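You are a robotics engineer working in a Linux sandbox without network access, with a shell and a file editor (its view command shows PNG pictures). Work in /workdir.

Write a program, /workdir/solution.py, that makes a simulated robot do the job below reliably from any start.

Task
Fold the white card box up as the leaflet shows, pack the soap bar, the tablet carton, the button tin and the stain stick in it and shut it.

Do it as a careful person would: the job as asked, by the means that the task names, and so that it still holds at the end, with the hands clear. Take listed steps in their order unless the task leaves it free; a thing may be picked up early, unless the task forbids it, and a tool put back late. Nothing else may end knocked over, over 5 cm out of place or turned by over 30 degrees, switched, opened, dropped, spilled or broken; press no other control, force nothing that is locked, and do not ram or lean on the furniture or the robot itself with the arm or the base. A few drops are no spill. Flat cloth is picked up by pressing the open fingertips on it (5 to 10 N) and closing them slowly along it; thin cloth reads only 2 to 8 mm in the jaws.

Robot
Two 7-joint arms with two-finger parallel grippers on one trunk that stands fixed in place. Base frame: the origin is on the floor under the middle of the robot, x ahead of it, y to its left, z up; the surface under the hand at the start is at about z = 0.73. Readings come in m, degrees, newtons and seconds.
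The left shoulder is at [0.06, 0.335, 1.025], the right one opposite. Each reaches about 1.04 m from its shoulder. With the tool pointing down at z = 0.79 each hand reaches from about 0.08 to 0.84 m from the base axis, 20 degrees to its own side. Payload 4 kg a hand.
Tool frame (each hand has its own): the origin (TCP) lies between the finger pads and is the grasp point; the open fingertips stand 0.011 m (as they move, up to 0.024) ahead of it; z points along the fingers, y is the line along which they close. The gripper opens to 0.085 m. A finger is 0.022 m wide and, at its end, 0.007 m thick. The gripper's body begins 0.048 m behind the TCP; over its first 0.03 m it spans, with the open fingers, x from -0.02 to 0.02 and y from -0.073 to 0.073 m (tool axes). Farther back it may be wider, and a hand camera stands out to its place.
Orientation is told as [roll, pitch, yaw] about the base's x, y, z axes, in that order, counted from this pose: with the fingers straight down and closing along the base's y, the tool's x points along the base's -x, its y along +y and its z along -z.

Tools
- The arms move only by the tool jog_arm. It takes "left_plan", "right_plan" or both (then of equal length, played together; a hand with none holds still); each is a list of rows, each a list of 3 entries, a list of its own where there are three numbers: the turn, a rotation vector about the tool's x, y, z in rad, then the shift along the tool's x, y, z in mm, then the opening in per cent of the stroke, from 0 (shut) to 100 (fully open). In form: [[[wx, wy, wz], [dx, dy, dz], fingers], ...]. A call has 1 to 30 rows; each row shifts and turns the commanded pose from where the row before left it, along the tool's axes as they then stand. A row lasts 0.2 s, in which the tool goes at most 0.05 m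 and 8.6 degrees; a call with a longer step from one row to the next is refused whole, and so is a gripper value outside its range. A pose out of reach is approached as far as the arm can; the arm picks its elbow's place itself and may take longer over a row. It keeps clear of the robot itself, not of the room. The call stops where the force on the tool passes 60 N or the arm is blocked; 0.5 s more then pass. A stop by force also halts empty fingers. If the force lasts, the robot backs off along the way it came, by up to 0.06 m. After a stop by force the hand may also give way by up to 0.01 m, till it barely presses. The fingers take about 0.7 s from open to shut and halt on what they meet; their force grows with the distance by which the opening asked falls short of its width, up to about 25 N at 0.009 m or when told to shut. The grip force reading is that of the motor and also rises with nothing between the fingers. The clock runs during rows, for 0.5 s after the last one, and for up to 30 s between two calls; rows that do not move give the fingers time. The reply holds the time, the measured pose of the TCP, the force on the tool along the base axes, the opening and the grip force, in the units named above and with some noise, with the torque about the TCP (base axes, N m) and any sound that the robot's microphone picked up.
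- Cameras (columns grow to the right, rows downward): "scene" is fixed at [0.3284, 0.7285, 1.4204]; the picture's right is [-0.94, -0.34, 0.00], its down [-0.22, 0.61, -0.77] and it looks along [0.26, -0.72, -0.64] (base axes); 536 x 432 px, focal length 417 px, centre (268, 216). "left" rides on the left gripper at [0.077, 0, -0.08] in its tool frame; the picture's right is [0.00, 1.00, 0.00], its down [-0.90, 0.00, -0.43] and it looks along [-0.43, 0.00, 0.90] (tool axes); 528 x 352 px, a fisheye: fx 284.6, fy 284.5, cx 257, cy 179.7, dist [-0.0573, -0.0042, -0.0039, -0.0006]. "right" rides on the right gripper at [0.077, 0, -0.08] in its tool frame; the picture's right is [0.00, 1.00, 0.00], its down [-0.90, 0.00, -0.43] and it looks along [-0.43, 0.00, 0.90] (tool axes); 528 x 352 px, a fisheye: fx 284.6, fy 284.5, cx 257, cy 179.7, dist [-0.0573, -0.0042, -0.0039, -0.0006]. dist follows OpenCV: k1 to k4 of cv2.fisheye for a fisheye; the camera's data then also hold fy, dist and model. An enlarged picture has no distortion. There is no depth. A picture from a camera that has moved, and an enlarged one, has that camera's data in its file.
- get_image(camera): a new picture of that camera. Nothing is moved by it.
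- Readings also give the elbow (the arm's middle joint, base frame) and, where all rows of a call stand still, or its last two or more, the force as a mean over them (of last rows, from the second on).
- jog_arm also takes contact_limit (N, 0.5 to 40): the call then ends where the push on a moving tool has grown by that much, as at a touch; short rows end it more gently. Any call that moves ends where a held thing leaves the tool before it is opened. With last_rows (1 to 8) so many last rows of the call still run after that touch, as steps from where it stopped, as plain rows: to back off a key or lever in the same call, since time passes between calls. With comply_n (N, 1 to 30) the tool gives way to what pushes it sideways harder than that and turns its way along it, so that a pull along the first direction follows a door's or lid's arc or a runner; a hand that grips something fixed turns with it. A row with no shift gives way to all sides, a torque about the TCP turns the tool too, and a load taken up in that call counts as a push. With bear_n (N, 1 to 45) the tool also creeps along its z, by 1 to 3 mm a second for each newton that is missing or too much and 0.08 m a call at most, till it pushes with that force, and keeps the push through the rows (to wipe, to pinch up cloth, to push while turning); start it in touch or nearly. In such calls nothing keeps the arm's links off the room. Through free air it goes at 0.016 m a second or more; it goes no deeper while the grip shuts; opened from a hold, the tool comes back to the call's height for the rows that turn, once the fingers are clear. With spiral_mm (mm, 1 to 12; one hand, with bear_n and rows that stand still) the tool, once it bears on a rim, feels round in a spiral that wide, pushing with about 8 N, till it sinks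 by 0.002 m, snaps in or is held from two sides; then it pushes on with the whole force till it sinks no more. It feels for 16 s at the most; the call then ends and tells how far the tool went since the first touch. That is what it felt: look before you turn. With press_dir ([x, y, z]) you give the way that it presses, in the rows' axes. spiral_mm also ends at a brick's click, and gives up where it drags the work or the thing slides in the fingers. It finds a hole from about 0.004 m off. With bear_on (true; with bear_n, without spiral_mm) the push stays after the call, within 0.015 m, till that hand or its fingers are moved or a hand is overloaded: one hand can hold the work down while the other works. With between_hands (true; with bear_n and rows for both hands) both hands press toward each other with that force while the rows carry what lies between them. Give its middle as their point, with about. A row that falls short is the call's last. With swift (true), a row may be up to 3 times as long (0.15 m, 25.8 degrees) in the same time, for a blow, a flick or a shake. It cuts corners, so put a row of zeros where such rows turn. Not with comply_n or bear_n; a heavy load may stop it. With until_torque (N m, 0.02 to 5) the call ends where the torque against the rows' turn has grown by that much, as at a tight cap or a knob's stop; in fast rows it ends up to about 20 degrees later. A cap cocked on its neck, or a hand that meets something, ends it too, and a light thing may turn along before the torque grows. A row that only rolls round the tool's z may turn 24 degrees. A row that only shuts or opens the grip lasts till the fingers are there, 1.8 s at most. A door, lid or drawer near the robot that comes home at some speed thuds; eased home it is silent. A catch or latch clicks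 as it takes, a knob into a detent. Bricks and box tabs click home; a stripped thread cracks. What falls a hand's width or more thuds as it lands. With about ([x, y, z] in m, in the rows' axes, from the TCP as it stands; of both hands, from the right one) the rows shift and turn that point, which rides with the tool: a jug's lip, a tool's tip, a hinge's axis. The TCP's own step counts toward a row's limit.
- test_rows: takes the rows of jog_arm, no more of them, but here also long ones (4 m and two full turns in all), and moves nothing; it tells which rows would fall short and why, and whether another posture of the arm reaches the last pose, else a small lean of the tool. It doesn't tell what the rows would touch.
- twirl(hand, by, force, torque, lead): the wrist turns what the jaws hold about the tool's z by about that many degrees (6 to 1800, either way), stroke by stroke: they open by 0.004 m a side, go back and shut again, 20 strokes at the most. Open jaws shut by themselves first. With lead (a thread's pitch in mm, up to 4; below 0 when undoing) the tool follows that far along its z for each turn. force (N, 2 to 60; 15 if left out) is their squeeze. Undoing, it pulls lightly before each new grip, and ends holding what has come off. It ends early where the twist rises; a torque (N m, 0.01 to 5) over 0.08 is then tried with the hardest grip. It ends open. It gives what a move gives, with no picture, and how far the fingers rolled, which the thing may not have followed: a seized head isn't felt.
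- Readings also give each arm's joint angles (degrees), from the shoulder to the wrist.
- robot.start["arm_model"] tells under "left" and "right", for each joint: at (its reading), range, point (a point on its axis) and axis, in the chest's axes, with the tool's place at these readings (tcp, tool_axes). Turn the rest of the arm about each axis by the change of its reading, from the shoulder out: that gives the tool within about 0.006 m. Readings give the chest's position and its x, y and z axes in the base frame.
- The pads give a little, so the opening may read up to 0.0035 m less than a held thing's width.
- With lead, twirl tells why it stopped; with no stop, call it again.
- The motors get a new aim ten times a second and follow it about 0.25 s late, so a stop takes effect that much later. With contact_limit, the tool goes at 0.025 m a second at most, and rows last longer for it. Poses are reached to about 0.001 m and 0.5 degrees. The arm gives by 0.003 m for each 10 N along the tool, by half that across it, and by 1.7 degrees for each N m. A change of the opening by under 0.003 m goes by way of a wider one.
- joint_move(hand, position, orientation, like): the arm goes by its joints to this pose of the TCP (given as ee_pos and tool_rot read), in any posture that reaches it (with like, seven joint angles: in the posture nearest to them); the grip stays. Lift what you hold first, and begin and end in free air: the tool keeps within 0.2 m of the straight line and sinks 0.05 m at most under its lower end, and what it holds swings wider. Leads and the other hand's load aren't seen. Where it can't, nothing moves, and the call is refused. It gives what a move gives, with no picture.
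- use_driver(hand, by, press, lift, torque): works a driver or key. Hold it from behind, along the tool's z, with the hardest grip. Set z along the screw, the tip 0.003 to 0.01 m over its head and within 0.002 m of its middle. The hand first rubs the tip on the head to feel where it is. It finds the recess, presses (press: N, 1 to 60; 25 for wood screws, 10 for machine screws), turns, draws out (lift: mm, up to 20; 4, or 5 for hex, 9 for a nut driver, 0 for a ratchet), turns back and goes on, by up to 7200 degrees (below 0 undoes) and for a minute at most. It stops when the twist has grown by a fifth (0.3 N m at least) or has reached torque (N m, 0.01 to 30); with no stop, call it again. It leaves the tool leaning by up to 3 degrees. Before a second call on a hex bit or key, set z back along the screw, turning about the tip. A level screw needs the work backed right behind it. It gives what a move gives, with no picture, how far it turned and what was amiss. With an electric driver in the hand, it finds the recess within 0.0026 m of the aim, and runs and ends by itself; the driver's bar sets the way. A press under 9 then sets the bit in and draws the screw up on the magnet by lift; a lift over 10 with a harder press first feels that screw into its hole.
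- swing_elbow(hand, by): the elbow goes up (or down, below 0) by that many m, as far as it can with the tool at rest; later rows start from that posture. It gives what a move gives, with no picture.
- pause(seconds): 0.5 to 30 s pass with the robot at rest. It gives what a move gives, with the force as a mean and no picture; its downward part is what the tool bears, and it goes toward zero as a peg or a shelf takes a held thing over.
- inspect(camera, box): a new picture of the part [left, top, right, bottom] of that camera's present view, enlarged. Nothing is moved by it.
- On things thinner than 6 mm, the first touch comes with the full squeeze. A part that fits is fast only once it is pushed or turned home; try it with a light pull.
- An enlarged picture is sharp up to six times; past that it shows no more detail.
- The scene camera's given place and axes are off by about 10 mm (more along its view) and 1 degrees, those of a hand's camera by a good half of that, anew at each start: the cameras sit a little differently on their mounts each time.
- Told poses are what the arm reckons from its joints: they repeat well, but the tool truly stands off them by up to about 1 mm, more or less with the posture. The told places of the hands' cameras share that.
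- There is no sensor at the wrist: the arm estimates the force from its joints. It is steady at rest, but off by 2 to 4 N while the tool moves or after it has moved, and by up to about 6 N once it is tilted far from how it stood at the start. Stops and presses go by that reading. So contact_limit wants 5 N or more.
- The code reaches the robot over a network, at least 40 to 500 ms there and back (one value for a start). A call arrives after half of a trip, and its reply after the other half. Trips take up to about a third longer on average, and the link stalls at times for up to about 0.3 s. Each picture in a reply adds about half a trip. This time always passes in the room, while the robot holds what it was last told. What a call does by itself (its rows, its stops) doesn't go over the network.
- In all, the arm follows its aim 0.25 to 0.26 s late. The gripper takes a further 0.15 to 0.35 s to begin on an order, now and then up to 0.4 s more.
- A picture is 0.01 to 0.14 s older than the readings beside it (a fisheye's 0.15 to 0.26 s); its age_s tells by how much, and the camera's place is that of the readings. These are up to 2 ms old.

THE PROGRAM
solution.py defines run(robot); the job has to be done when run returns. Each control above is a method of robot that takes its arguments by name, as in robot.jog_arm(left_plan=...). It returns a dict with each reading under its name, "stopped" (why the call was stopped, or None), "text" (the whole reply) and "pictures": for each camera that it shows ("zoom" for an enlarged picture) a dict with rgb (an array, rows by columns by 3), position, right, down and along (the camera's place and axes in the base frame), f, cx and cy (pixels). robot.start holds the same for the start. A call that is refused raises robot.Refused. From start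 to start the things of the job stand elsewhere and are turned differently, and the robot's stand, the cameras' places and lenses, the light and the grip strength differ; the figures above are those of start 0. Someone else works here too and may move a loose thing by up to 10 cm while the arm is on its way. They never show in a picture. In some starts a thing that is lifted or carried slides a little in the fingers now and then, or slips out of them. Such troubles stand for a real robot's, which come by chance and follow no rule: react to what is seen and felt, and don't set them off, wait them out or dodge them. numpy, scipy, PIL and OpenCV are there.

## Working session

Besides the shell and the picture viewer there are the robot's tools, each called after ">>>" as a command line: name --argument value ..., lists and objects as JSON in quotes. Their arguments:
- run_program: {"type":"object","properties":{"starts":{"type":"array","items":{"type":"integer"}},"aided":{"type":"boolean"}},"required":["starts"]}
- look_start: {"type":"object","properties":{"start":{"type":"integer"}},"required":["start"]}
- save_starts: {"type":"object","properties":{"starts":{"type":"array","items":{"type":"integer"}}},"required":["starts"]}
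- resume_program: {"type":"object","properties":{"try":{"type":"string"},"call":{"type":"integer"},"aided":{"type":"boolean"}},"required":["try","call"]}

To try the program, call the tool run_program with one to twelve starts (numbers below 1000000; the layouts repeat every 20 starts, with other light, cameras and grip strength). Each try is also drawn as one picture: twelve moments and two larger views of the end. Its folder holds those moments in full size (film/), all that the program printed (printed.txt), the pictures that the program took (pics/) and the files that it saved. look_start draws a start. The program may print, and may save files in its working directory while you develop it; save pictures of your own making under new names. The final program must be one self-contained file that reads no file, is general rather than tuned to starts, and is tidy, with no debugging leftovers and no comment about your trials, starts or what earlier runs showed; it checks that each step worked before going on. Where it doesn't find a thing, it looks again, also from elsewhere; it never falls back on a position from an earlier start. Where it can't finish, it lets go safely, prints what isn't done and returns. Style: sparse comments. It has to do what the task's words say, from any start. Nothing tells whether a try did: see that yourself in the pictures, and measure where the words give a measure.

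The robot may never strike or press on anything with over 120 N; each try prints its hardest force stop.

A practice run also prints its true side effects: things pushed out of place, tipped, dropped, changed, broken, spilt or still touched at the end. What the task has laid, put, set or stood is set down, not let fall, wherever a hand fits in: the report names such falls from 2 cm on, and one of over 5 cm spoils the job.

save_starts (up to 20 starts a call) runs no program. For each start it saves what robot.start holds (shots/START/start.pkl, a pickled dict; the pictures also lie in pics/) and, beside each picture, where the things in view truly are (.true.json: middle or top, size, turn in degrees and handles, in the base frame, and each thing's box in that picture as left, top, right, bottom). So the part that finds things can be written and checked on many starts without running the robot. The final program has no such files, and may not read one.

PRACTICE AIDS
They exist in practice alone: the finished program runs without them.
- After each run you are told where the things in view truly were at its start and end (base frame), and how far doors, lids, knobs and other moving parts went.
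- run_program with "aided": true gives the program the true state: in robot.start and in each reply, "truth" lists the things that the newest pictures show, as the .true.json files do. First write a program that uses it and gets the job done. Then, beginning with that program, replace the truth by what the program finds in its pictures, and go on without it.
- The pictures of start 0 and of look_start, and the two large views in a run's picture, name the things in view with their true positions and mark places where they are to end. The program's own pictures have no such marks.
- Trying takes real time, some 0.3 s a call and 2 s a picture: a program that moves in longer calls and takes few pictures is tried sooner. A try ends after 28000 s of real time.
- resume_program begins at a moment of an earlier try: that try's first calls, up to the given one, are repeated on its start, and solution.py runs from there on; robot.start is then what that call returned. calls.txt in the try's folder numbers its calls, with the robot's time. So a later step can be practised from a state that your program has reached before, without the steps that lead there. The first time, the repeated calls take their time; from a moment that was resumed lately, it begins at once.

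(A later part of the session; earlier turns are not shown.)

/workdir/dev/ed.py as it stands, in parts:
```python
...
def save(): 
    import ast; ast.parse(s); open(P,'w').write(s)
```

View /tmp/ends.png

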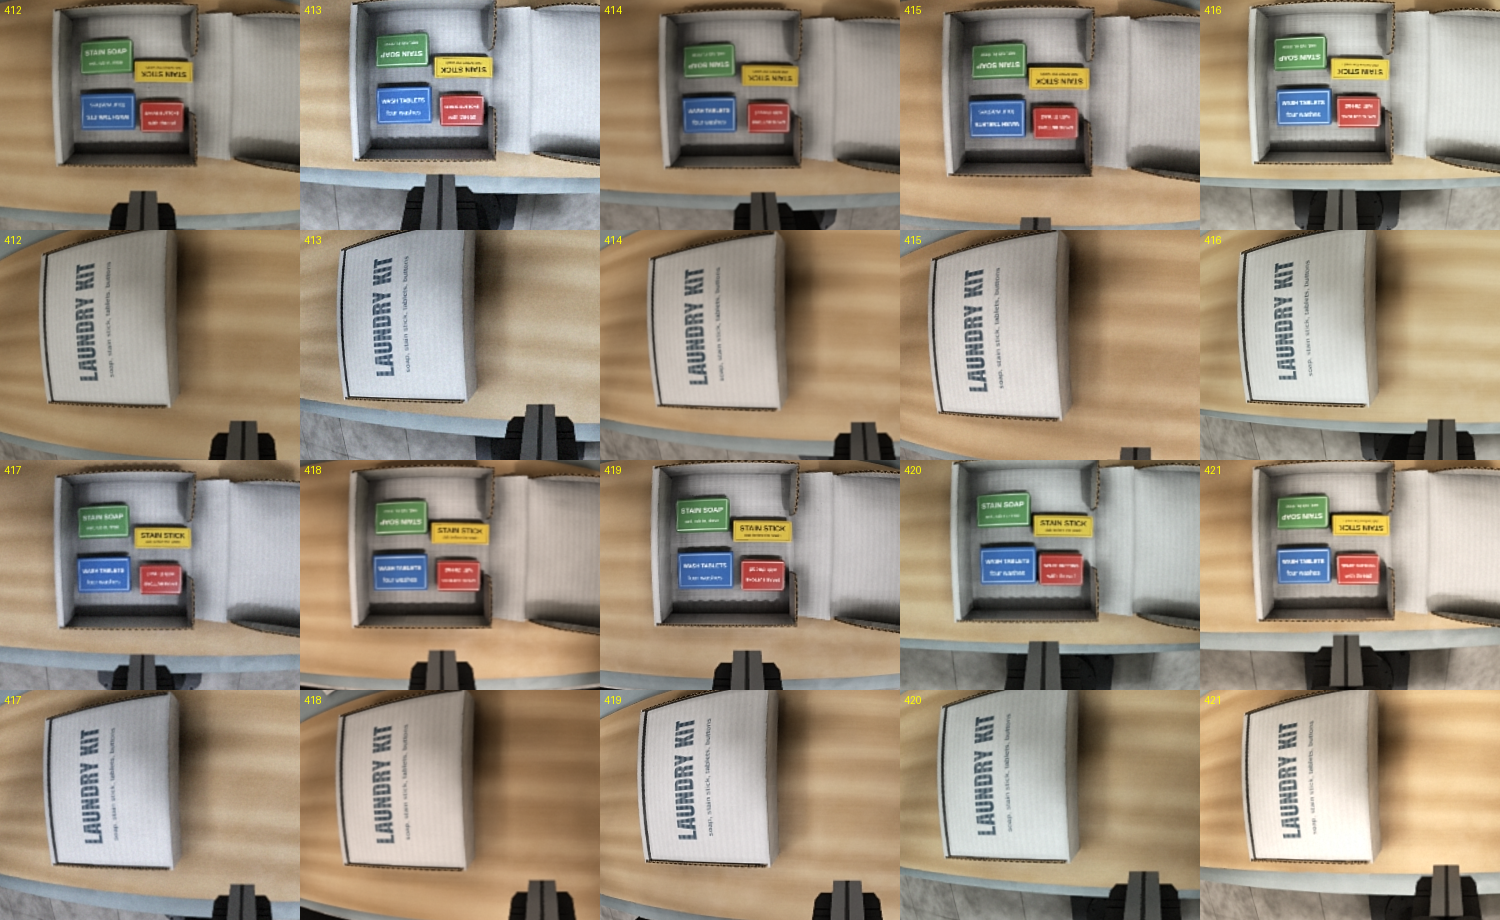

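>>> run_program --starts '[422,423,424,425,426,427,428,429,430,431]' --aided false

```text
start 422: the program ran to its end; ended at 644 s after 268 calls; force stops 0; side effects: none; picture: runs/032_start422/film.png
truly, at the start (base frame, m): white card box middle [0.499, 0.145, 0.743], turned -180.0 degrees; soap bar middle [0.49, 0.459, 0.752], turned -67.0 degrees; white card box inside top [0.499, 0.143, 0.745], turned -180.0 degrees; tablet carton middle [0.35, 0.353, 0.752], turned -48.0 degrees; button tin middle [0.493, -0.251, 0.751], turned -136.0 degrees; stain stick middle [0.59, -0.341, 0.752], turned -172.0 degrees; white card box lid middle [0.501, -0.077, 0.743], turned to 0.0 degrees (shut 90.0, open 0.0); white card box lid flap middle [0.501, -0.18, 0.743], turned to 0.0 degrees (shut 90.0, open 0.0); white card box left lid wing middle [0.613, -0.079, 0.743], turned to 0.0 degrees (shut 90.0, open 0.0); white card box right lid wing middle [0.388, -0.081, 0.743], turned to 0.0 degrees (shut 90.0, open 0.0); white card box back wall middle [0.5, 0.031, 0.743], turned to -0.0 degrees (shut 90.0, open 0.0); white card box left back ear middle [0.623, 0.033, 0.743], turned to 0.0 degrees (shut 90.0, open 0.0); laundry kit board middle [0.5, 0.073, 0.736], turned -90.0 degrees; white card box wall top middle [0.498, 0.288, 0.743], turned to -0.0 degrees (shut 90.0, open 0.0); white card box front wall middle [0.498, 0.258, 0.743], turned to -0.0 degrees (shut 90.0, open 0.0); white card box inner wall middle [0.498, 0.317, 0.743], turned to -0.0 degrees (shut 90.0, open 0.0)
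truly, at the end (base frame, m): white card box back wall middle [0.484, 0.069, 0.77], turned to 87.9 degrees (shut 90.0, open 0.0); white card box lid middle [0.482, 0.15, 0.796], turned to 92.6 degrees (shut 90.0, open 0.0); white card box right lid wing middle [0.392, 0.151, 0.775], turned to 95.6 degrees (shut 90.0, open 0.0); laundry kit board middle [0.5, 0.073, 0.736], turned -90.0 degrees; white card box right side middle [0.386, 0.154, 0.77], turned to 89.9 degrees (shut 90.0, open 0.0); white card box left lid wing middle [0.571, 0.155, 0.775], turned to 98.1 degrees (shut 90.0, open 0.0); white card box left side middle [0.579, 0.159, 0.77], turned to 89.9 degrees (shut 90.0, open 0.0); white card box wall top middle [0.48, 0.24, 0.797], turned to 87.3 degrees (shut 90.0, open 0.0); white card box inner wall middle [0.48, 0.236, 0.771], turned to 91.9 degrees (shut 90.0, open 0.0); white card box front wall middle [0.48, 0.243, 0.77], turned to 89.5 degrees (shut 90.0, open 0.0); dryer ball middle [0.632, -0.561, 0.756], turned -176.0 degrees; ball holder middle [0.459, -0.63, 0.742], turned -90.0 degrees; laundry kit leaflet middle [0.822, 0.046, 0.863], turned -87.0 degrees
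truly, parts that move: white card box lid turns from 90 (shut) to 0 (open) degrees: 0 at the start, -4.1 to 92.6 on the way, 92.6 at the end; white card box lid flap turns from 90 (shut) to 0 (open) degrees: 0 at the start, -1.2 to 117.5 on the way, 87.2 at the end; white card box left lid wing turns from 90 (shut) to 0 (open) degrees: 0 at the start, 0 to 168.2 on the way, 98.1 at the end; white card box right lid wing turns from 90 (shut) to 0 (open) degrees: 0 at the start, 0 to 162.2 on the way, 95.6 at the end; white card box back wall turns from 90 (shut) to 0 (open) degrees: -0 at the start, -0.2 to 90.6 on the way, 87.9 at the end; white card box left back ear turns from 90 (shut) to 0 (open) degrees: 0 at the start, -64.2 to 160 on the way, 92.5 at the end; white card box wall top turns from 90 (shut) to 0 (open) degrees: -0 at the start, -0 to 97.6 on the way, 87.3 at the end; white card box front wall turns from 90 (shut) to 0 (open) degrees: -0 at the start, -0 to 90.5 on the way, 89.5 at the end
packing the soap bar: the fingers did not get it
The box is folded, packed and shut.

start 423: the program ran to its end; ended at 644 s after 251 calls; force stops 0; side effects: none; picture: runs/032_start423/film.png
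truly, at the start (base frame, m): white card box middle [0.54, 0.045, 0.743], turned 179.0 degrees; soap bar middle [0.583, 0.329, 0.752], turned -134.0 degrees; white card box inside top [0.54, 0.043, 0.745], turned 179.0 degrees; tablet carton middle [0.488, 0.35, 0.752], turned 160.0 degrees; button tin middle [0.667, -0.293, 0.751], turned 76.0 degrees; stain stick middle [0.424, -0.362, 0.752], turned 97.0 degrees; white card box wall top middle [0.542, 0.188, 0.743], turned to -0.0 degrees (shut 90.0, open 0.0); white card box inner wall middle [0.542, 0.217, 0.743], turned to -0.0 degrees (shut 90.0, open 0.0); white card box front wall middle [0.541, 0.158, 0.743], turned to -0.0 degrees (shut 90.0, open 0.0); white card box right front ear middle [0.418, 0.159, 0.743], turned to -0.0 degrees (shut 90.0, open 0.0); white card box left front ear middle [0.664, 0.156, 0.743], turned to -0.0 degrees (shut 90.0, open 0.0); white card box right side middle [0.417, 0.046, 0.743], turned to 0.0 degrees (shut 90.0, open 0.0); white card box right lid wing middle [0.424, -0.178, 0.743], turned to 0.0 degrees (shut 90.0, open 0.0); white card box right back ear middle [0.415, -0.066, 0.743], turned to 0.0 degrees (shut 90.0, open 0.0); white card box lid middle [0.537, -0.176, 0.743], turned to 0.0 degrees (shut 90.0, open 0.0); white card box back wall middle [0.538, -0.068, 0.743], turned to -0.0 degrees (shut 90.0, open 0.0)
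truly, at the end (base frame, m): white card box back wall middle [0.5, -0.037, 0.77], turned to 87.8 degrees (shut 90.0, open 0.0); white card box lid middle [0.503, 0.043, 0.796], turned to 92.4 degrees (shut 90.0, open 0.0); white card box right lid wing middle [0.414, 0.05, 0.776], turned to 96.5 degrees (shut 90.0, open 0.0); white card box right side middle [0.407, 0.054, 0.77], turned to 89.8 degrees (shut 90.0, open 0.0); laundry kit board middle [0.539, -0.027, 0.736], turned -91.0 degrees; white card box left lid wing middle [0.593, 0.044, 0.776], turned to 97.6 degrees (shut 90.0, open 0.0); white card box left side middle [0.6, 0.047, 0.77], turned to 89.3 degrees (shut 90.0, open 0.0); white card box wall top middle [0.506, 0.134, 0.797], turned to 86.0 degrees (shut 90.0, open 0.0); white card box lid flap middle [0.506, 0.126, 0.774], turned to 87.3 degrees (shut 90.0, open 0.0); white card box inner wall middle [0.506, 0.13, 0.771], turned to 93.2 degrees (shut 90.0, open 0.0); white card box front wall middle [0.506, 0.137, 0.77], turned to 89.5 degrees (shut 90.0, open 0.0); dryer ball middle [0.682, -0.661, 0.756], turned -176.0 degrees; ball holder middle [0.509, -0.73, 0.742], turned -90.0 degrees; laundry kit leaflet middle [0.858, -0.122, 0.863], turned -85.0 degrees
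truly, parts that move: white card box wall top turns from 90 (shut) to 0 (open) degrees: -0 at the start, -0 to 97.7 on the way, 86 at the end; white card box inner wall turns from 90 (shut) to 0 (open) degrees: -0 at the start, -0 to 108.9 on the way, 93.2 at the end; white card box front wall turns from 90 (shut) to 0 (open) degrees: -0 at the start, -0 to 90.5 on the way, 89.5 at the end; white card box right front ear turns from 90 (shut) to 0 (open) degrees: -0 at the start, -70.4 to 151.4 on the way, 89.6 at the end; white card box left front ear turns from 90 (shut) to 0 (open) degrees: -0 at the start, -30.2 to 151.7 on the way, 89.6 at the end; white card box right side turns from 90 (shut) to 0 (open) degrees: 0 at the start, 0 to 158.5 on the way, 89.8 at the end; white card box right lid wing turns from 90 (shut) to 0 (open) degrees: 0 at the start, 0 to 163.4 on the way, 96.5 at the end; white card box right back ear turns from 90 (shut) to 0 (open) degrees: 0 at the start, -70.3 to 159.1 on the way, 91.4 at the end
The box is folded, packed and shut.

start 424: the program ran to its end; ended at 626 s after 260 calls; force stops 0; side effects: none; picture: runs/032_start424/film.png
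truly, at the start (base frame, m): white card box middle [0.539, 0.039, 0.743], turned 180.0 degrees; soap bar middle [0.562, 0.374, 0.752], turned -28.0 degrees; white card box inside top [0.539, 0.038, 0.745], turned 180.0 degrees; tablet carton middle [0.395, 0.239, 0.752], turned -137.0 degrees; button tin middle [0.666, -0.415, 0.751], turned 5.0 degrees; stain stick middle [0.576, -0.426, 0.752], turned 93.0 degrees; white card box inner wall middle [0.54, 0.212, 0.743], turned to -0.0 degrees (shut 90.0, open 0.0); white card box wall top middle [0.54, 0.182, 0.743], turned to -0.0 degrees (shut 90.0, open 0.0); white card box front wall middle [0.54, 0.152, 0.743], turned to -0.0 degrees (shut 90.0, open 0.0); white card box lid flap middle [0.538, -0.286, 0.743], turned to 0.0 degrees (shut 90.0, open 0.0); white card box right front ear middle [0.417, 0.152, 0.743], turned to -0.0 degrees (shut 90.0, open 0.0); white card box right lid wing middle [0.426, -0.185, 0.743], turned to 0.0 degrees (shut 90.0, open 0.0); white card box lid middle [0.538, -0.182, 0.743], turned to 0.0 degrees (shut 90.0, open 0.0); white card box left front ear middle [0.663, 0.151, 0.743], turned to -0.0 degrees (shut 90.0, open 0.0); white card box right side middle [0.416, 0.04, 0.743], turned to 0.0 degrees (shut 90.0, open 0.0); white card box left lid wing middle [0.651, -0.186, 0.743], turned to 0.0 degrees (shut 90.0, open 0.0)
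truly, at the end (base frame, m): white card box back wall middle [0.509, -0.039, 0.77], turned to 87.9 degrees (shut 90.0, open 0.0); white card box lid middle [0.507, 0.042, 0.795], turned to 93.3 degrees (shut 90.0, open 0.0); white card box right lid wing middle [0.417, 0.043, 0.774], turned to 95.8 degrees (shut 90.0, open 0.0); white card box right side middle [0.41, 0.046, 0.77], turned to 89.9 degrees (shut 90.0, open 0.0); laundry kit board middle [0.539, -0.032, 0.736], turned -90.0 degrees; white card box left lid wing middle [0.595, 0.047, 0.774], turned to 99.1 degrees (shut 90.0, open 0.0); white card box left side middle [0.603, 0.051, 0.77], turned to 89.5 degrees (shut 90.0, open 0.0); white card box wall top middle [0.504, 0.132, 0.797], turned to 86.6 degrees (shut 90.0, open 0.0); white card box inner wall middle [0.504, 0.129, 0.771], turned to 92.6 degrees (shut 90.0, open 0.0); white card box front wall middle [0.504, 0.136, 0.77], turned to 89.5 degrees (shut 90.0, open 0.0); dryer ball middle [0.682, -0.661, 0.756], turned -176.0 degrees; ball holder middle [0.509, -0.73, 0.742], turned -90.0 degrees
truly, parts that move: white card box inner wall turns from 90 (shut) to 0 (open) degrees: -0 at the start, -0 to 109.5 on the way, 92.6 at the end; white card box wall top turns from 90 (shut) to 0 (open) degrees: -0 at the start, -0 to 97.9 on the way, 86.6 at the end; white card box front wall turns from 90 (shut) to 0 (open) degrees: -0 at the start, -0.1 to 90.5 on the way, 89.5 at the end; white card box lid flap turns from 90 (shut) to 0 (open) degrees: 0 at the start, -1.1 to 117.7 on the way, 86.5 at the end; white card box right front ear turns from 90 (shut) to 0 (open) degrees: -0 at the start, -69.8 to 151 on the way, 89.6 at the end;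 white card box right lid wing turns from 90 (shut) to 0 (open) degrees: 0 at the start, -0.4 to 162.7 on the way, 95.8 at the end; white card box lid turns from 90 (shut) to 0 (open) degrees: 0 at the start, -3.9 to 93.3 on the way, 93.3 at the end; white card box left front ear turns from 90 (shut) to 0 (open) degrees: -0 at the start, -37 to 154.3 on the way, 89.6 at the end
The box is folded, packed and shut.

start 425: the program ran to its end; ended at 526 s after 257 calls; force stops 0; side effects: none; picture: runs/032_start425/film.png
truly, at the start (base frame, m): white card box middle [0.509, 0.089, 0.743], turned 176.0 degrees; soap bar middle [0.537, 0.39, 0.752], turned 155.0 degrees; white card box inside top [0.508, 0.087, 0.745], turned 176.0 degrees; tablet carton middle [0.655, 0.366, 0.752], turned -65.0 degrees; button tin middle [0.571, -0.37, 0.751], turned 153.0 degrees; stain stick middle [0.393, -0.324, 0.752], turned -88.0 degrees; white card box front wall middle [0.516, 0.202, 0.743], turned to -0.0 degrees (shut 90.0, open 0.0); white card box wall top middle [0.517, 0.231, 0.743], turned to -0.0 degrees (shut 90.0, open 0.0); white card box inner wall middle [0.519, 0.261, 0.743], turned to 0.0 degrees (shut 90.0, open 0.0); white card box right front ear middle [0.393, 0.208, 0.743], turned to -0.0 degrees (shut 90.0, open 0.0); white card box lid middle [0.495, -0.132, 0.743], turned to 0.0 degrees (shut 90.0, open 0.0); white card box left front ear middle [0.638, 0.193, 0.743], turned to -0.0 degrees (shut 90.0, open 0.0); white card box left lid wing middle [0.607, -0.143, 0.743], turned to 0.0 degrees (shut 90.0, open 0.0); white card box back wall middle [0.501, -0.025, 0.743], turned to -0.0 degrees (shut 90.0, open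 0.0); white card box right side middle [0.386, 0.096, 0.743], turned to 0.0 degrees (shut 90.0, open 0.0); white card box left back ear middle [0.624, -0.031, 0.743], turned to 0.0 degrees (shut 90.0, open 0.0)
truly, at the end (base frame, m): white card box back wall middle [0.492, 0.012, 0.77], turned to 87.8 degrees (shut 90.0, open 0.0); white card box lid middle [0.492, 0.093, 0.796], turned to 92.5 degrees (shut 90.0, open 0.0); white card box right lid wing middle [0.402, 0.096, 0.775], turned to 94.0 degrees (shut 90.0, open 0.0); white card box right side middle [0.396, 0.1, 0.77], turned to 90.2 degrees (shut 90.0, open 0.0); laundry kit board middle [0.499, 0.034, 0.736], turned -90.0 degrees; white card box left lid wing middle [0.583, 0.096, 0.775], turned to 94.4 degrees (shut 90.0, open 0.0); white card box left side middle [0.588, 0.1, 0.77], turned to 90.2 degrees (shut 90.0, open 0.0); white card box wall top middle [0.492, 0.184, 0.797], turned to 88.4 degrees (shut 90.0, open 0.0); white card box inner wall middle [0.492, 0.18, 0.771], turned to 90.8 degrees (shut 90.0, open 0.0); white card box front wall middle [0.492, 0.187, 0.77], turned to 89.5 degrees (shut 90.0, open 0.0); dryer ball middle [0.632, -0.611, 0.756], turned -176.0 degrees; laundry kit leaflet middle [0.797, 0.072, 0.863], turned -91.0 degrees; ball holder middle [0.459, -0.68, 0.742], turned -90.0 degrees
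truly, parts that move: white card box front wall turns from 90 (shut) to 0 (open) degrees: -0 at the start, -0 to 90.5 on the way, 89.5 at the end; white card box wall top turns from 90 (shut) to 0 (open) degrees: -0 at the start, -0 to 97.7 on the way, 88.4 at the end; white card box inner wall turns from 90 (shut) to 0 (open) degrees: 0 at the start, 0 to 110.3 on the way, 90.8 at the end; white card box right front ear turns from 90 (shut) to 0 (open) degrees: -0 at the start, -71.3 to 153.2 on the way, 89.6 at the end; white card box lid turns from 90 (shut) to 0 (open) degrees: 0 at the start, -3.8 to 92.5 on the way, 92.5 at the end; white card box left front ear turns from 90 (shut) to 0 (open) degrees: -0 at the start, -63.8 to 151.6 on the way, 89.6 at the end; white card box left lid wing turns from 90 (shut) to 0 (open) degrees: 0 at the start, 0 to 161.1 on the way, 94.4 at the end; white card box back wall turns from 90 (shut) to 0 (open) degrees: -0 at the start, -0.1 to 90.5 on the way, 87.8 at the end
The box is folded, packed and shut.

start 426: the program ran to its end; ended at 598 s after 270 calls; force stops 0; side effects: none; picture: runs/032_start426/film.png
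truly, at the start (base frame, m): white card box middle [0.489, 0.226, 0.743], turned 180.0 degrees; soap bar middle [0.585, 0.522, 0.752], turned 75.0 degrees; white card box inside top [0.489, 0.224, 0.745], turned 180.0 degrees; tablet carton middle [0.429, 0.528, 0.752], turned 16.0 degrees; button tin middle [0.369, -0.246, 0.751], turned 164.0 degrees; stain stick middle [0.339, -0.158, 0.752], turned -174.0 degrees; white card box right lid wing middle [0.375, 0.002, 0.743], turned to 0.0 degrees (shut 90.0, open 0.0); white card box inner wall middle [0.49, 0.398, 0.743], turned to -0.0 degrees (shut 90.0, open 0.0); white card box right back ear middle [0.366, 0.114, 0.743], turned to 0.0 degrees (shut 90.0, open 0.0); white card box wall top middle [0.49, 0.369, 0.743], turned to -0.0 degrees (shut 90.0, open 0.0); white card box lid middle [0.488, 0.005, 0.743], turned to 0.0 degrees (shut 90.0, open 0.0); white card box left front ear middle [0.613, 0.338, 0.743], turned to -0.0 degrees (shut 90.0, open 0.0); white card box front wall middle [0.49, 0.339, 0.743], turned to -0.0 degrees (shut 90.0, open 0.0); white card box back wall middle [0.489, 0.113, 0.743], turned to -0.0 degrees (shut 90.0, open 0.0); white card box lid flap middle [0.488, -0.099, 0.743], turned to 0.0 degrees (shut 90.0, open 0.0); laundry kit board middle [0.489, 0.154, 0.736], turned -90.0 degrees
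truly, at the end (base frame, m): white card box back wall middle [0.492, 0.152, 0.77], turned to 87.7 degrees (shut 90.0, open 0.0); white card box lid middle [0.489, 0.232, 0.796], turned to 92.6 degrees (shut 90.0, open 0.0); laundry kit board middle [0.489, 0.154, 0.736], turned -90.0 degrees; white card box right lid wing middle [0.399, 0.232, 0.775], turned to 94.6 degrees (shut 90.0, open 0.0); white card box right side middle [0.392, 0.235, 0.77], turned to 89.6 degrees (shut 90.0, open 0.0); white card box left lid wing middle [0.578, 0.24, 0.775], turned to 96.0 degrees (shut 90.0, open 0.0); white card box left side middle [0.585, 0.244, 0.77], turned to 89.9 degrees (shut 90.0, open 0.0); white card box wall top middle [0.485, 0.323, 0.797], turned to 87.5 degrees (shut 90.0, open 0.0); white card box inner wall middle [0.485, 0.319, 0.771], turned to 91.8 degrees (shut 90.0, open 0.0); white card box front wall middle [0.485, 0.326, 0.77], turned to 89.5 degrees (shut 90.0, open 0.0); laundry kit leaflet middle [0.805, 0.021, 0.863], turned -85.0 degrees; dryer ball middle [0.632, -0.511, 0.756], turned -176.0 degrees
truly, parts that move: white card box right lid wing turns from 90 (shut) to 0 (open) degrees: 0 at the start, 0 to 161 on the way, 94.6 at the end; white card box inner wall turns from 90 (shut) to 0 (open) degrees: -0 at the start, -0 to 109.2 on the way, 91.8 at the end; white card box right back ear turns from 90 (shut) to 0 (open) degrees: 0 at the start, -65.5 to 157.4 on the way, 89.7 at the end; white card box wall top turns from 90 (shut) to 0 (open) degrees: -0 at the start, -0 to 98 on the way, 87.5 at the end; white card box lid turns from 90 (shut) to 0 (open) degrees: 0 at the start, -3.7 to 92.6 on the way, 92.6 at the end; white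 card box left front ear turns from 90 (shut) to 0 (open) degrees: -0 at the start, -68.1 to 148.6 on the way, 89.6 at the end; white card box front wall turns from 90 (shut) to 0 (open) degrees: -0 at the start, -0 to 90.5 on the way, 89.5 at the end; white card box back wall turns from 90 (shut) to 0 (open) degrees: -0 at the start, -0.1 to 90.5 on the way, 87.7 at the end
packing the soap bar: stopped in row 2 (left hand): the held thing left the tool; the commanded pose is now the measured one
packing the soap bar: stopped in row 3 (left hand): the held thing left the tool; the commanded pose is now the measured one
The box is folded, packed and shut.

start 427: the program ran to its end; ended at 543 s after 253 calls; force stops 0; side effects: none; picture: runs/032_start427/film.png
truly, at the start (base frame, m): white card box middle [0.483, 0.158, 0.743], turned -180.0 degrees; soap bar middle [0.626, 0.427, 0.752], turned -146.0 degrees; white card box inside top [0.483, 0.156, 0.745], turned -180.0 degrees; tablet carton middle [0.348, 0.408, 0.752], turned -39.0 degrees; button tin middle [0.393, -0.352, 0.751], turned -169.0 degrees; stain stick middle [0.478, -0.276, 0.752], turned -141.0 degrees; white card box front wall middle [0.482, 0.271, 0.743], turned to -0.0 degrees (shut 90.0, open 0.0); white card box wall top middle [0.482, 0.301, 0.743], turned to -0.0 degrees (shut 90.0, open 0.0); white card box inner wall middle [0.482, 0.33, 0.743], turned to -0.0 degrees (shut 90.0, open 0.0); white card box right front ear middle [0.359, 0.269, 0.743], turned to -0.0 degrees (shut 90.0, open 0.0); white card box right lid wing middle [0.372, -0.068, 0.743], turned to 0.0 degrees (shut 90.0, open 0.0); white card box left front ear middle [0.605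, 0.271, 0.743], turned to -0.0 degrees (shut 90.0, open 0.0); white card box right back ear middle [0.361, 0.044, 0.743], turned to 0.0 degrees (shut 90.0, open 0.0); white card box right side middle [0.36, 0.157, 0.743], turned to 0.0 degrees (shut 90.0, open 0.0); white card box lid middle [0.484, -0.064, 0.743], turned to 0.0 degrees (shut 90.0, open 0.0); white card box left side middle [0.606, 0.158, 0.743], turned to 0.0 degrees (shut 90.0, open 0.0)
truly, at the end (base frame, m): white card box back wall middle [0.495, 0.082, 0.77], turned to 87.8 degrees (shut 90.0, open 0.0); white card box lid middle [0.496, 0.162, 0.796], turned to 92.6 degrees (shut 90.0, open 0.0); laundry kit board middle [0.484, 0.086, 0.736], turned -90.0 degrees; white card box right lid wing middle [0.405, 0.167, 0.775], turned to 94.0 degrees (shut 90.0, open 0.0); white card box right side middle [0.4, 0.17, 0.77], turned to 90.1 degrees (shut 90.0, open 0.0); white card box left lid wing middle [0.585, 0.164, 0.775], turned to 98.2 degrees (shut 90.0, open 0.0); white card box left side middle [0.592, 0.168, 0.77], turned to 90.2 degrees (shut 90.0, open 0.0); white card box wall top middle [0.497, 0.253, 0.797], turned to 89.5 degrees (shut 90.0, open 0.0); white card box lid flap middle [0.497, 0.244, 0.773], turned to 87.2 degrees (shut 90.0, open 0.0); white card box inner wall middle [0.497, 0.249, 0.77], turned to 89.7 degrees (shut 90.0, open 0.0); white card box front wall middle [0.497, 0.256, 0.77], turned to 89.5 degrees (shut 90.0, open 0.0); dryer ball middle [0.632, -0.561, 0.756], turned -176.0 degrees; laundry kit leaflet middle [0.817, 0.005, 0.863], turned -97.0 degrees; ball holder middle [0.459, -0.63, 0.742], turned -90.0 degrees
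truly, parts that move: white card box front wall turns from 90 (shut) to 0 (open) degrees: -0 at the start, -0 to 90.5 on the way, 89.5 at the end; white card box wall top turns from 90 (shut) to 0 (open) degrees: -0 at the start, -0 to 97.5 on the way, 89.5 at the end; white card box inner wall turns from 90 (shut) to 0 (open) degrees: -0 at the start, -0 to 109 on the way, 89.7 at the end; white card box right front ear turns from 90 (shut) to 0 (open) degrees: -0 at the start, -68.2 to 154.6 on the way, 89.6 at the end; white card box right lid wing turns from 90 (shut) to 0 (open) degrees: 0 at the start, 0 to 160 on the way, 94 at the end; white card box left front ear turns from 90 (shut) to 0 (open) degrees: -0 at the start, -68.1 to 150.9 on the way, 89.6 at the end; white card box right back ear turns from 90 (shut) to 0 (open) degrees: 0 at the start, -68.1 to 157.7 on the way, 91.2 at the end; white card box right side turns from 90 (shut) to 0 (open) degrees: 0 at the start, 0 to 157.8 on the way, 90.1 at the end
The box is folded, packed and shut.

start 428: the program ran to its end; ended at 574 s after 260 calls; force stops 0; side effects: none; picture: runs/032_start428/film.png
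truly, at the start (base frame, m): white card box middle [0.549, 0.092, 0.743], turned -180.0 degrees; soap bar middle [0.671, 0.344, 0.752], turned 125.0 degrees; white card box inside top [0.549, 0.09, 0.745], turned -180.0 degrees; tablet carton middle [0.483, 0.407, 0.752], turned 136.0 degrees; button tin middle [0.603, -0.387, 0.751], turned 148.0 degrees; stain stick middle [0.421, -0.303, 0.752], turned 146.0 degrees; white card box inner wall middle [0.549, 0.264, 0.743], turned to -0.0 degrees (shut 90.0, open 0.0); white card box wall top middle [0.549, 0.235, 0.743], turned to -0.0 degrees (shut 90.0, open 0.0); white card box front wall middle [0.549, 0.205, 0.743], turned to -0.0 degrees (shut 90.0, open 0.0); white card box right front ear middle [0.426, 0.204, 0.743], turned to -0.0 degrees (shut 90.0, open 0.0); white card box right lid wing middle [0.436, -0.133, 0.743], turned to 0.0 degrees (shut 90.0, open 0.0); white card box left front ear middle [0.672, 0.205, 0.743], turned to -0.0 degrees (shut 90.0, open 0.0); white card box right back ear middle [0.426, -0.021, 0.743], turned to 0.0 degrees (shut 90.0, open 0.0); white card box lid middle [0.549, -0.129, 0.743], turned to 0.0 degrees (shut 90.0, open 0.0); white card box right side middle [0.426, 0.092, 0.743], turned to 0.0 degrees (shut 90.0, open 0.0); white card box back wall middle [0.549, -0.021, 0.743], turned to -0.0 degrees (shut 90.0, open 0.0)
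truly, at the end (base frame, m): white card box back wall middle [0.516, 0.019, 0.77], turned to 87.8 degrees (shut 90.0, open 0.0); white card box lid middle [0.514, 0.1, 0.796], turned to 92.6 degrees (shut 90.0, open 0.0); white card box right lid wing middle [0.424, 0.102, 0.775], turned to 96.4 degrees (shut 90.0, open 0.0); white card box right side middle [0.418, 0.105, 0.77], turned to 90.0 degrees (shut 90.0, open 0.0); laundry kit board middle [0.549, 0.02, 0.736], turned -90.0 degrees; white card box left lid wing middle [0.604, 0.105, 0.775], turned to 97.4 degrees (shut 90.0, open 0.0); white card box left side middle [0.611, 0.109, 0.77], turned to 89.6 degrees (shut 90.0, open 0.0); white card box wall top middle [0.513, 0.19, 0.797], turned to 86.1 degrees (shut 90.0, open 0.0); white card box lid flap middle [0.513, 0.182, 0.773], turned to 87.2 degrees (shut 90.0, open 0.0); white card box inner wall middle [0.513, 0.187, 0.771], turned to 93.1 degrees (shut 90.0, open 0.0); white card box front wall middle [0.513, 0.194, 0.77], turned to 89.5 degrees (shut 90.0, open 0.0); dryer ball middle [0.682, -0.61, 0.756], turned -176.0 degrees; ball holder middle [0.509, -0.68, 0.742], turned -90.0 degrees; laundry kit leaflet middle [0.868, -0.058, 0.863], turned -85.0 degrees
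truly, parts that move: white card box inner wall turns from 90 (shut) to 0 (open) degrees: -0 at the start, -0 to 109.5 on the way, 93.1 at the end; white card box wall top turns from 90 (shut) to 0 (open) degrees: -0 at the start, -0 to 97.7 on the way, 86.1 at the end; white card box front wall turns from 90 (shut) to 0 (open) degrees: -0 at the start, -0 to 90.5 on the way, 89.5 at the end; white card box right front ear turns from 90 (shut) to 0 (open) degrees: -0 at the start, -68.8 to 149.4 on the way, 89.6 at the end; white card box right lid wing turns from 90 (shut) to 0 (open) degrees: 0 at the start, 0 to 164.5 on the way, 96.4 at the end; white card box left front ear turns from 90 (shut) to 0 (open) degrees: -0 at the start, -44.2 to 152.7 on the way, 89.6 at the end; white card box right back ear turns from 90 (shut) to 0 (open) degrees: 0 at the start, -68.8 to 160.2 on the way, 91.4 at the end; white card box lid turns from 90 (shut) to 0 (open) degrees: 0 at the start, -4.2 to 92.6 on the way, 92.6 at the end
The box is folded, packed and shut.

start 429: the program ran to its end; ended at 566 s after 254 calls; force stops 0; side effects: none; picture: runs/032_start429/film.png
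truly, at the start (base frame, m): white card box middle [0.532, 0.109, 0.743], turned -180.0 degrees; soap bar middle [0.644, 0.363, 0.752], turned -27.0 degrees; white card box inside top [0.532, 0.107, 0.745], turned -180.0 degrees; tablet carton middle [0.429, 0.374, 0.752], turned -6.0 degrees; button tin middle [0.38, -0.304, 0.751], turned 72.0 degrees; stain stick middle [0.514, -0.411, 0.749], turned 21.0 degrees; white card box lid middle [0.533, -0.113, 0.743], turned to 0.0 degrees (shut 90.0, open 0.0); white card box lid flap middle [0.534, -0.216, 0.743], turned to 0.0 degrees (shut 90.0, open 0.0); white card box right lid wing middle [0.421, -0.117, 0.743], turned to 0.0 degrees (shut 90.0, open 0.0); white card box left lid wing middle [0.646, -0.116, 0.743], turned to 0.0 degrees (shut 90.0, open 0.0); white card box back wall middle [0.533, -0.005, 0.743], turned to -0.0 degrees (shut 90.0, open 0.0); white card box inner wall middle [0.531, 0.281, 0.743], turned to 0.0 degrees (shut 90.0, open 0.0); white card box wall top middle [0.531, 0.252, 0.743], turned to 0.0 degrees (shut 90.0, open 0.0); white card box right front ear middle [0.409, 0.22, 0.743], turned to -0.0 degrees (shut 90.0, open 0.0); white card box front wall middle [0.532, 0.222, 0.743], turned to -0.0 degrees (shut 90.0, open 0.0); white card box right back ear middle [0.41, -0.005, 0.743], turned to 0.0 degrees (shut 90.0, open 0.0)
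truly, at the end (base frame, m): white card box back wall middle [0.498, 0.029, 0.77], turned to 87.8 degrees (shut 90.0, open 0.0); white card box lid middle [0.497, 0.11, 0.796], turned to 92.2 degrees (shut 90.0, open 0.0); white card box right lid wing middle [0.408, 0.112, 0.776], turned to 96.4 degrees (shut 90.0, open 0.0); white card box right side middle [0.401, 0.116, 0.77], turned to 90.0 degrees (shut 90.0, open 0.0); laundry kit board middle [0.533, 0.037, 0.736], turned -90.0 degrees; white card box left lid wing middle [0.587, 0.114, 0.776], turned to 97.1 degrees (shut 90.0, open 0.0); white card box left side middle [0.594, 0.118, 0.77], turned to 89.9 degrees (shut 90.0, open 0.0); white card box wall top middle [0.496, 0.2, 0.797], turned to 87.8 degrees (shut 90.0, open 0.0); white card box inner wall middle [0.496, 0.197, 0.771], turned to 91.4 degrees (shut 90.0, open 0.0); white card box front wall middle [0.496, 0.204, 0.77], turned to 89.5 degrees (shut 90.0, open 0.0); laundry kit leaflet middle [0.836, -0.11, 0.863], turned -87.0 degrees; dryer ball middle [0.682, -0.61, 0.756], turned -176.0 degrees; ball holder middle [0.509, -0.68, 0.742], turned -90.0 degrees
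truly, parts that move: white card box lid turns from 90 (shut) to 0 (open) degrees: 0 at the start, -4.1 to 92.2 on the way, 92.2 at the end; white card box lid flap turns from 90 (shut) to 0 (open) degrees: 0 at the start, -1.2 to 117.9 on the way, 87.5 at the end; white card box right lid wing turns from 90 (shut) to 0 (open) degrees: 0 at the start, 0 to 164 on the way, 96.4 at the end; white card box left lid wing turns from 90 (shut) to 0 (open) degrees: 0 at the start, 0 to 165.9 on the way, 97.1 at the end; white card box back wall turns from 90 (shut) to 0 (open) degrees: -0 at the start, -0.1 to 90.5 on the way, 87.8 at the end; white card box inner wall turns from 90 (shut) to 0 (open) degrees: 0 at the start, 0 to 110 on the way, 91.4 at the end; white card box wall top turns from 90 (shut) to 0 (open) degrees: 0 at the start, 0 to 97.6 on the way, 87.8 at the end; white card box right front ear turns from 90 (shut) to 0 (open) degrees: -0 at the start, -68 to 152 on the way, 89.6 at the end
The box is folded, packed and shut.

start 430: the program ran to its end; ended at 665 s after 263 calls; force stops 0; side effects: none; picture: runs/032_start430/film.png
truly, at the start (base frame, m): white card box middle [0.449, 0.042, 0.743], turned -180.0 degrees; soap bar middle [0.603, 0.285, 0.752], turned -12.0 degrees; white card box inside top [0.449, 0.04, 0.745], turned -180.0 degrees; tablet carton middle [0.422, 0.385, 0.752], turned 131.0 degrees; button tin middle [0.358, -0.376, 0.751], turned -114.0 degrees; stain stick middle [0.482, -0.443, 0.752], turned 16.0 degrees; white card box lid flap middle [0.449, -0.283, 0.743], turned to 0.0 degrees (shut 90.0, open 0.0); white card box lid middle [0.449, -0.179, 0.743], turned to 0.0 degrees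 (shut 90.0, open 0.0); white card box left lid wing middle [0.562, -0.183, 0.743], turned to 0.0 degrees (shut 90.0, open 0.0); white card box left front ear middle [0.572, 0.154, 0.743], turned to -0.0 degrees (shut 90.0, open 0.0); white card box front wall middle [0.449, 0.155, 0.743], turned to -0.0 degrees (shut 90.0, open 0.0); white card box wall top middle [0.449, 0.185, 0.743], turned to -0.0 degrees (shut 90.0, open 0.0); white card box right lid wing middle [0.336, -0.183, 0.743], turned to 0.0 degrees (shut 90.0, open 0.0); white card box inner wall middle [0.449, 0.214, 0.743], turned to -0.0 degrees (shut 90.0, open 0.0); white card box back wall middle [0.449, -0.071, 0.743], turned to -0.0 degrees (shut 90.0, open 0.0); white card box left back ear middle [0.572, -0.071, 0.743], turned to 0.0 degrees (shut 90.0, open 0.0)
truly, at the end (base frame, m): white card box back wall middle [0.475, -0.035, 0.77], turned to 87.8 degrees (shut 90.0, open 0.0); white card box lid middle [0.476, 0.046, 0.796], turned to 92.8 degrees (shut 90.0, open 0.0); laundry kit board middle [0.449, -0.03, 0.736], turned -90.0 degrees; white card box right lid wing middle [0.386, 0.05, 0.775], turned to 95.3 degrees (shut 90.0, open 0.0); white card box right side middle [0.379, 0.054, 0.77], turned to 90.1 degrees (shut 90.0, open 0.0); white card box left lid wing middle [0.565, 0.048, 0.775], turned to 96.9 degrees (shut 90.0, open 0.0); white card box left side middle [0.572, 0.052, 0.77], turned to 90.2 degrees (shut 90.0, open 0.0); white card box wall top middle [0.477, 0.137, 0.797], turned to 85.3 degrees (shut 90.0, open 0.0); white card box lid flap middle [0.477, 0.128, 0.773], turned to 87.0 degrees (shut 90.0, open 0.0); white card box inner wall middle [0.477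, 0.133, 0.771], turned to 93.9 degrees (shut 90.0, open 0.0); white card box front wall middle [0.477, 0.14, 0.77], turned to 89.5 degrees (shut 90.0, open 0.0); dryer ball middle [0.582, -0.661, 0.756], turned -176.0 degrees; laundry kit leaflet middle [0.778, -0.038, 0.863], turned -79.0 degrees; ball holder middle [0.409, -0.73, 0.742], turned -90.0 degrees; dryer ball middle [0.66, -0.702, 0.756], turned -35.0 degrees
truly, parts that move: white card box lid flap turns from 90 (shut) to 0 (open) degrees: 0 at the start, -1.2 to 117.4 on the way, 87 at the end; white card box lid turns from 90 (shut) to 0 (open) degrees: 0 at the start, -3.7 to 92.8 on the way, 92.8 at the end; white card box left lid wing turns from 90 (shut) to 0 (open) degrees: 0 at the start, 0 to 164.3 on the way, 96.9 at the end; white card box left front ear turns from 90 (shut) to 0 (open) degrees: -0 at the start, -68.1 to 150.5 on the way, 89.6 at the end; white card box front wall turns from 90 (shut) to 0 (open) degrees: -0 at the start, -0.2 to 90.5 on the way, 89.5 at the end; white card box wall top turns from 90 (shut) to 0 (open) degrees: -0 at the start, -0 to 98 on the way, 85.3 at the end; white card box right lid wing turns from 90 (shut) to 0 (open) degrees: 0 at the start, -0.3 to 161.5 on the way, 95.3 at the end; white card box inner wall turns from 90 (shut) to 0 (open) degrees: -0 at the start, -0 to 107.5 on the way, 93.9 at the end
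packing the tablet carton: stopped in row 11 (left hand): the held thing left the tool; the commanded pose is now the measured one
The box is folded, packed and shut.

start 431: the program ran to its end; ended at 545 s after 255 calls; force stops 0; side effects: none; picture: runs/032_start431/film.png
truly, at the start (base frame, m): white card box middle [0.582, 0.126, 0.743], turned 180.0 degrees; soap bar middle [0.719, 0.398, 0.752], turned 85.0 degrees; white card box inside top [0.582, 0.124, 0.745], turned 180.0 degrees; tablet carton middle [0.447, 0.378, 0.752], turned 36.0 degrees; button tin middle [0.617, -0.318, 0.751], turned 114.0 degrees; stain stick middle [0.528, -0.343, 0.752], turned 5.0 degrees; white card box right front ear middle [0.459, 0.239, 0.743], turned to -0.0 degrees (shut 90.0, open 0.0); white card box right lid wing middle [0.468, -0.099, 0.743], turned to 0.0 degrees (shut 90.0, open 0.0); white card box wall top middle [0.582, 0.269, 0.743], turned to -0.0 degrees (shut 90.0, open 0.0); white card box inner wall middle [0.582, 0.298, 0.743], turned to -0.0 degrees (shut 90.0, open 0.0); white card box front wall middle [0.582, 0.239, 0.743], turned to -0.0 degrees (shut 90.0, open 0.0); white card box right back ear middle [0.458, 0.013, 0.743], turned to 0.0 degrees (shut 90.0, open 0.0); white card box right side middle [0.458, 0.126, 0.743], turned to 0.0 degrees (shut 90.0, open 0.0); white card box lid middle [0.581, -0.096, 0.743], turned to 0.0 degrees (shut 90.0, open 0.0); white card box lid flap middle [0.581, -0.199, 0.743], turned to 0.0 degrees (shut 90.0, open 0.0); white card box back wall middle [0.581, 0.012, 0.743], turned to -0.0 degrees (shut 90.0, open 0.0)
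truly, at the end (base frame, m): white card box back wall middle [0.558, 0.051, 0.77], turned to 88.9 degrees (shut 90.0, open 0.0); white card box lid middle [0.555, 0.132, 0.796], turned to 91.1 degrees (shut 90.0, open 0.0); white card box right lid wing middle [0.465, 0.132, 0.776], turned to 96.1 degrees (shut 90.0, open 0.0); laundry kit board middle [0.582, 0.054, 0.736], turned -90.0 degrees; white card box right side middle [0.459, 0.135, 0.77], turned to 89.9 degrees (shut 90.0, open 0.0); white card box left lid wing middle [0.644, 0.138, 0.776], turned to 97.5 degrees (shut 90.0, open 0.0); white card box left side middle [0.652, 0.141, 0.77], turned to 89.2 degrees (shut 90.0, open 0.0); white card box wall top middle [0.552, 0.221, 0.797], turned to 87.4 degrees (shut 90.0, open 0.0); white card box lid flap middle [0.553, 0.214, 0.774], turned to 88.9 degrees (shut 90.0, open 0.0); white card box inner wall middle [0.552, 0.217, 0.771], turned to 91.8 degrees (shut 90.0, open 0.0); white card box front wall middle [0.552, 0.225, 0.77], turned to 89.5 degrees (shut 90.0, open 0.0); dryer ball middle [0.732, -0.56, 0.756], turned -176.0 degrees; ball holder middle [0.559, -0.63, 0.742], turned -90.0 degrees; laundry kit leaflet middle [0.883, 0.047, 0.863], turned -90.0 degrees
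truly, parts that move: white card box right front ear turns from 90 (shut) to 0 (open) degrees: -0 at the start, -68.6 to 152.2 on the way, 89.6 at the end; white card box right lid wing turns from 90 (shut) to 0 (open) degrees: 0 at the start, -0.1 to 163.6 on the way, 96.1 at the end; white card box wall top turns from 90 (shut) to 0 (open) degrees: -0 at the start, -0 to 97.6 on the way, 87.4 at the end; white card box inner wall turns from 90 (shut) to 0 (open) degrees: -0 at the start, -0 to 108.9 on the way, 91.8 at the end; white card box front wall turns from 90 (shut) to 0 (open) degrees: -0 at the start, -0 to 90.5 on the way, 89.5 at the end; white card box right back ear turns from 90 (shut) to 0 (open) degrees: 0 at the start, -68.6 to 161.5 on the way, 93.4 at the end; white card box right side turns from 90 (shut) to 0 (open) degrees: 0 at the start, 0 to 157.9 on the way, 89.9 at the end; white card box lid turns from 90 (shut) to 0 (open) degrees: 0 at the start, -4 to 91.1 on the way, 91.1 at the end
The box is folded, packed and shut.
```

```bash
cd /workdir; python3 - <<'E'
from PIL import Image, ImageDraw
import glob,os
W,H=352,235
rows=[sorted(glob.glob('runs/031_start412/pics/*.png'))[-12:-4], sorted(glob.glob('runs/031_start417/pics/*.png'))[-15:-7]]
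o=Image.new('RGB',(W*4,H*4))
for r,ps in enumerate(rows):
    for j,p in enumerate(ps):
        im=Image.open(p).convert('RGB').resize((W,H))
        ImageDraw.Draw(im).text((4,4),p.split('/')[1][-3:]+' '+os.path.basename(p),fill=(255,255,0))
        o.paste(im,((j%4)*W,(r*2+j//4)*H))
o.save('/tmp/trouble.png')
E
```

```text
(no output)
```

View /tmp/trouble.png

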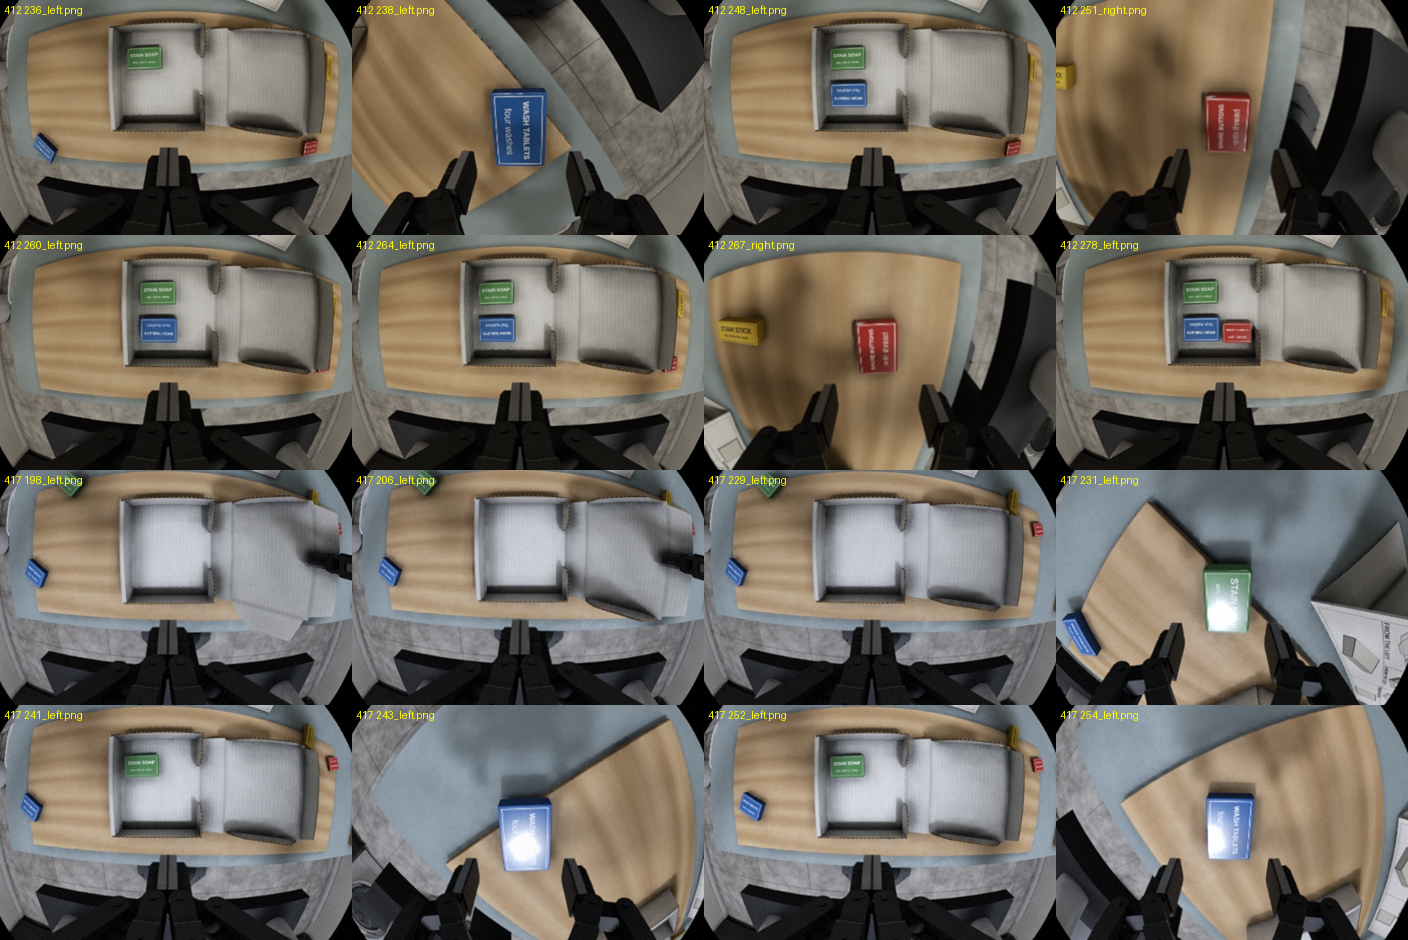

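```bash
cd /workdir; cmp solution.py runs/032_start431/solution.py && cmp solution.py runs/031_start412/solution.py && echo "solution.py is the file that ran"; python3 - <<'E'
from PIL import Image, ImageDraw
import glob
W,H=300,230
o=Image.new('RGB',(W*5,H*4))
for i,s in enumerate(range(422,432)):
    ps=sorted(glob.glob(f'runs/032_start{s}/pics/*_left.png'))[-2:]
    for j,p in enumerate(ps):
        im=Image.open(p).convert('RGB')
        im=im.crop((110,10,410,240)) if j==0 else im.crop((10,20,310,250))
        ImageDraw.Draw(im).text((4,4),str(s),fill=(255,255,0))
        o.paste(im,((i%5)*W,((i//5)*2+j)*H))
o.save('/tmp/ends2.png')
E
grep -H "^packing" runs/03[12]_start*/printed.txt | cut -c1-130
```

```text
solution.py is the file that ran
runs/031_start412/printed.txt:packing the button tin: a finger came down on something
runs/031_start417/printed.txt:packing the tablet carton: stopped in row 10 (left hand): the held thing left the tool; the commande
runs/032_start422/printed.txt:packing the soap bar: the fingers did not get it
runs/032_start426/printed.txt:packing the soap bar: stopped in row 2 (left hand): the held thing left the tool; the commanded pose
runs/032_start426/printed.txt:packing the soap bar: stopped in row 3 (left hand): the held thing left the tool; the commanded pose
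runs/032_start430/printed.txt:packing the tablet carton: stopped in row 11 (left hand): the held thing left the tool; the commande
```

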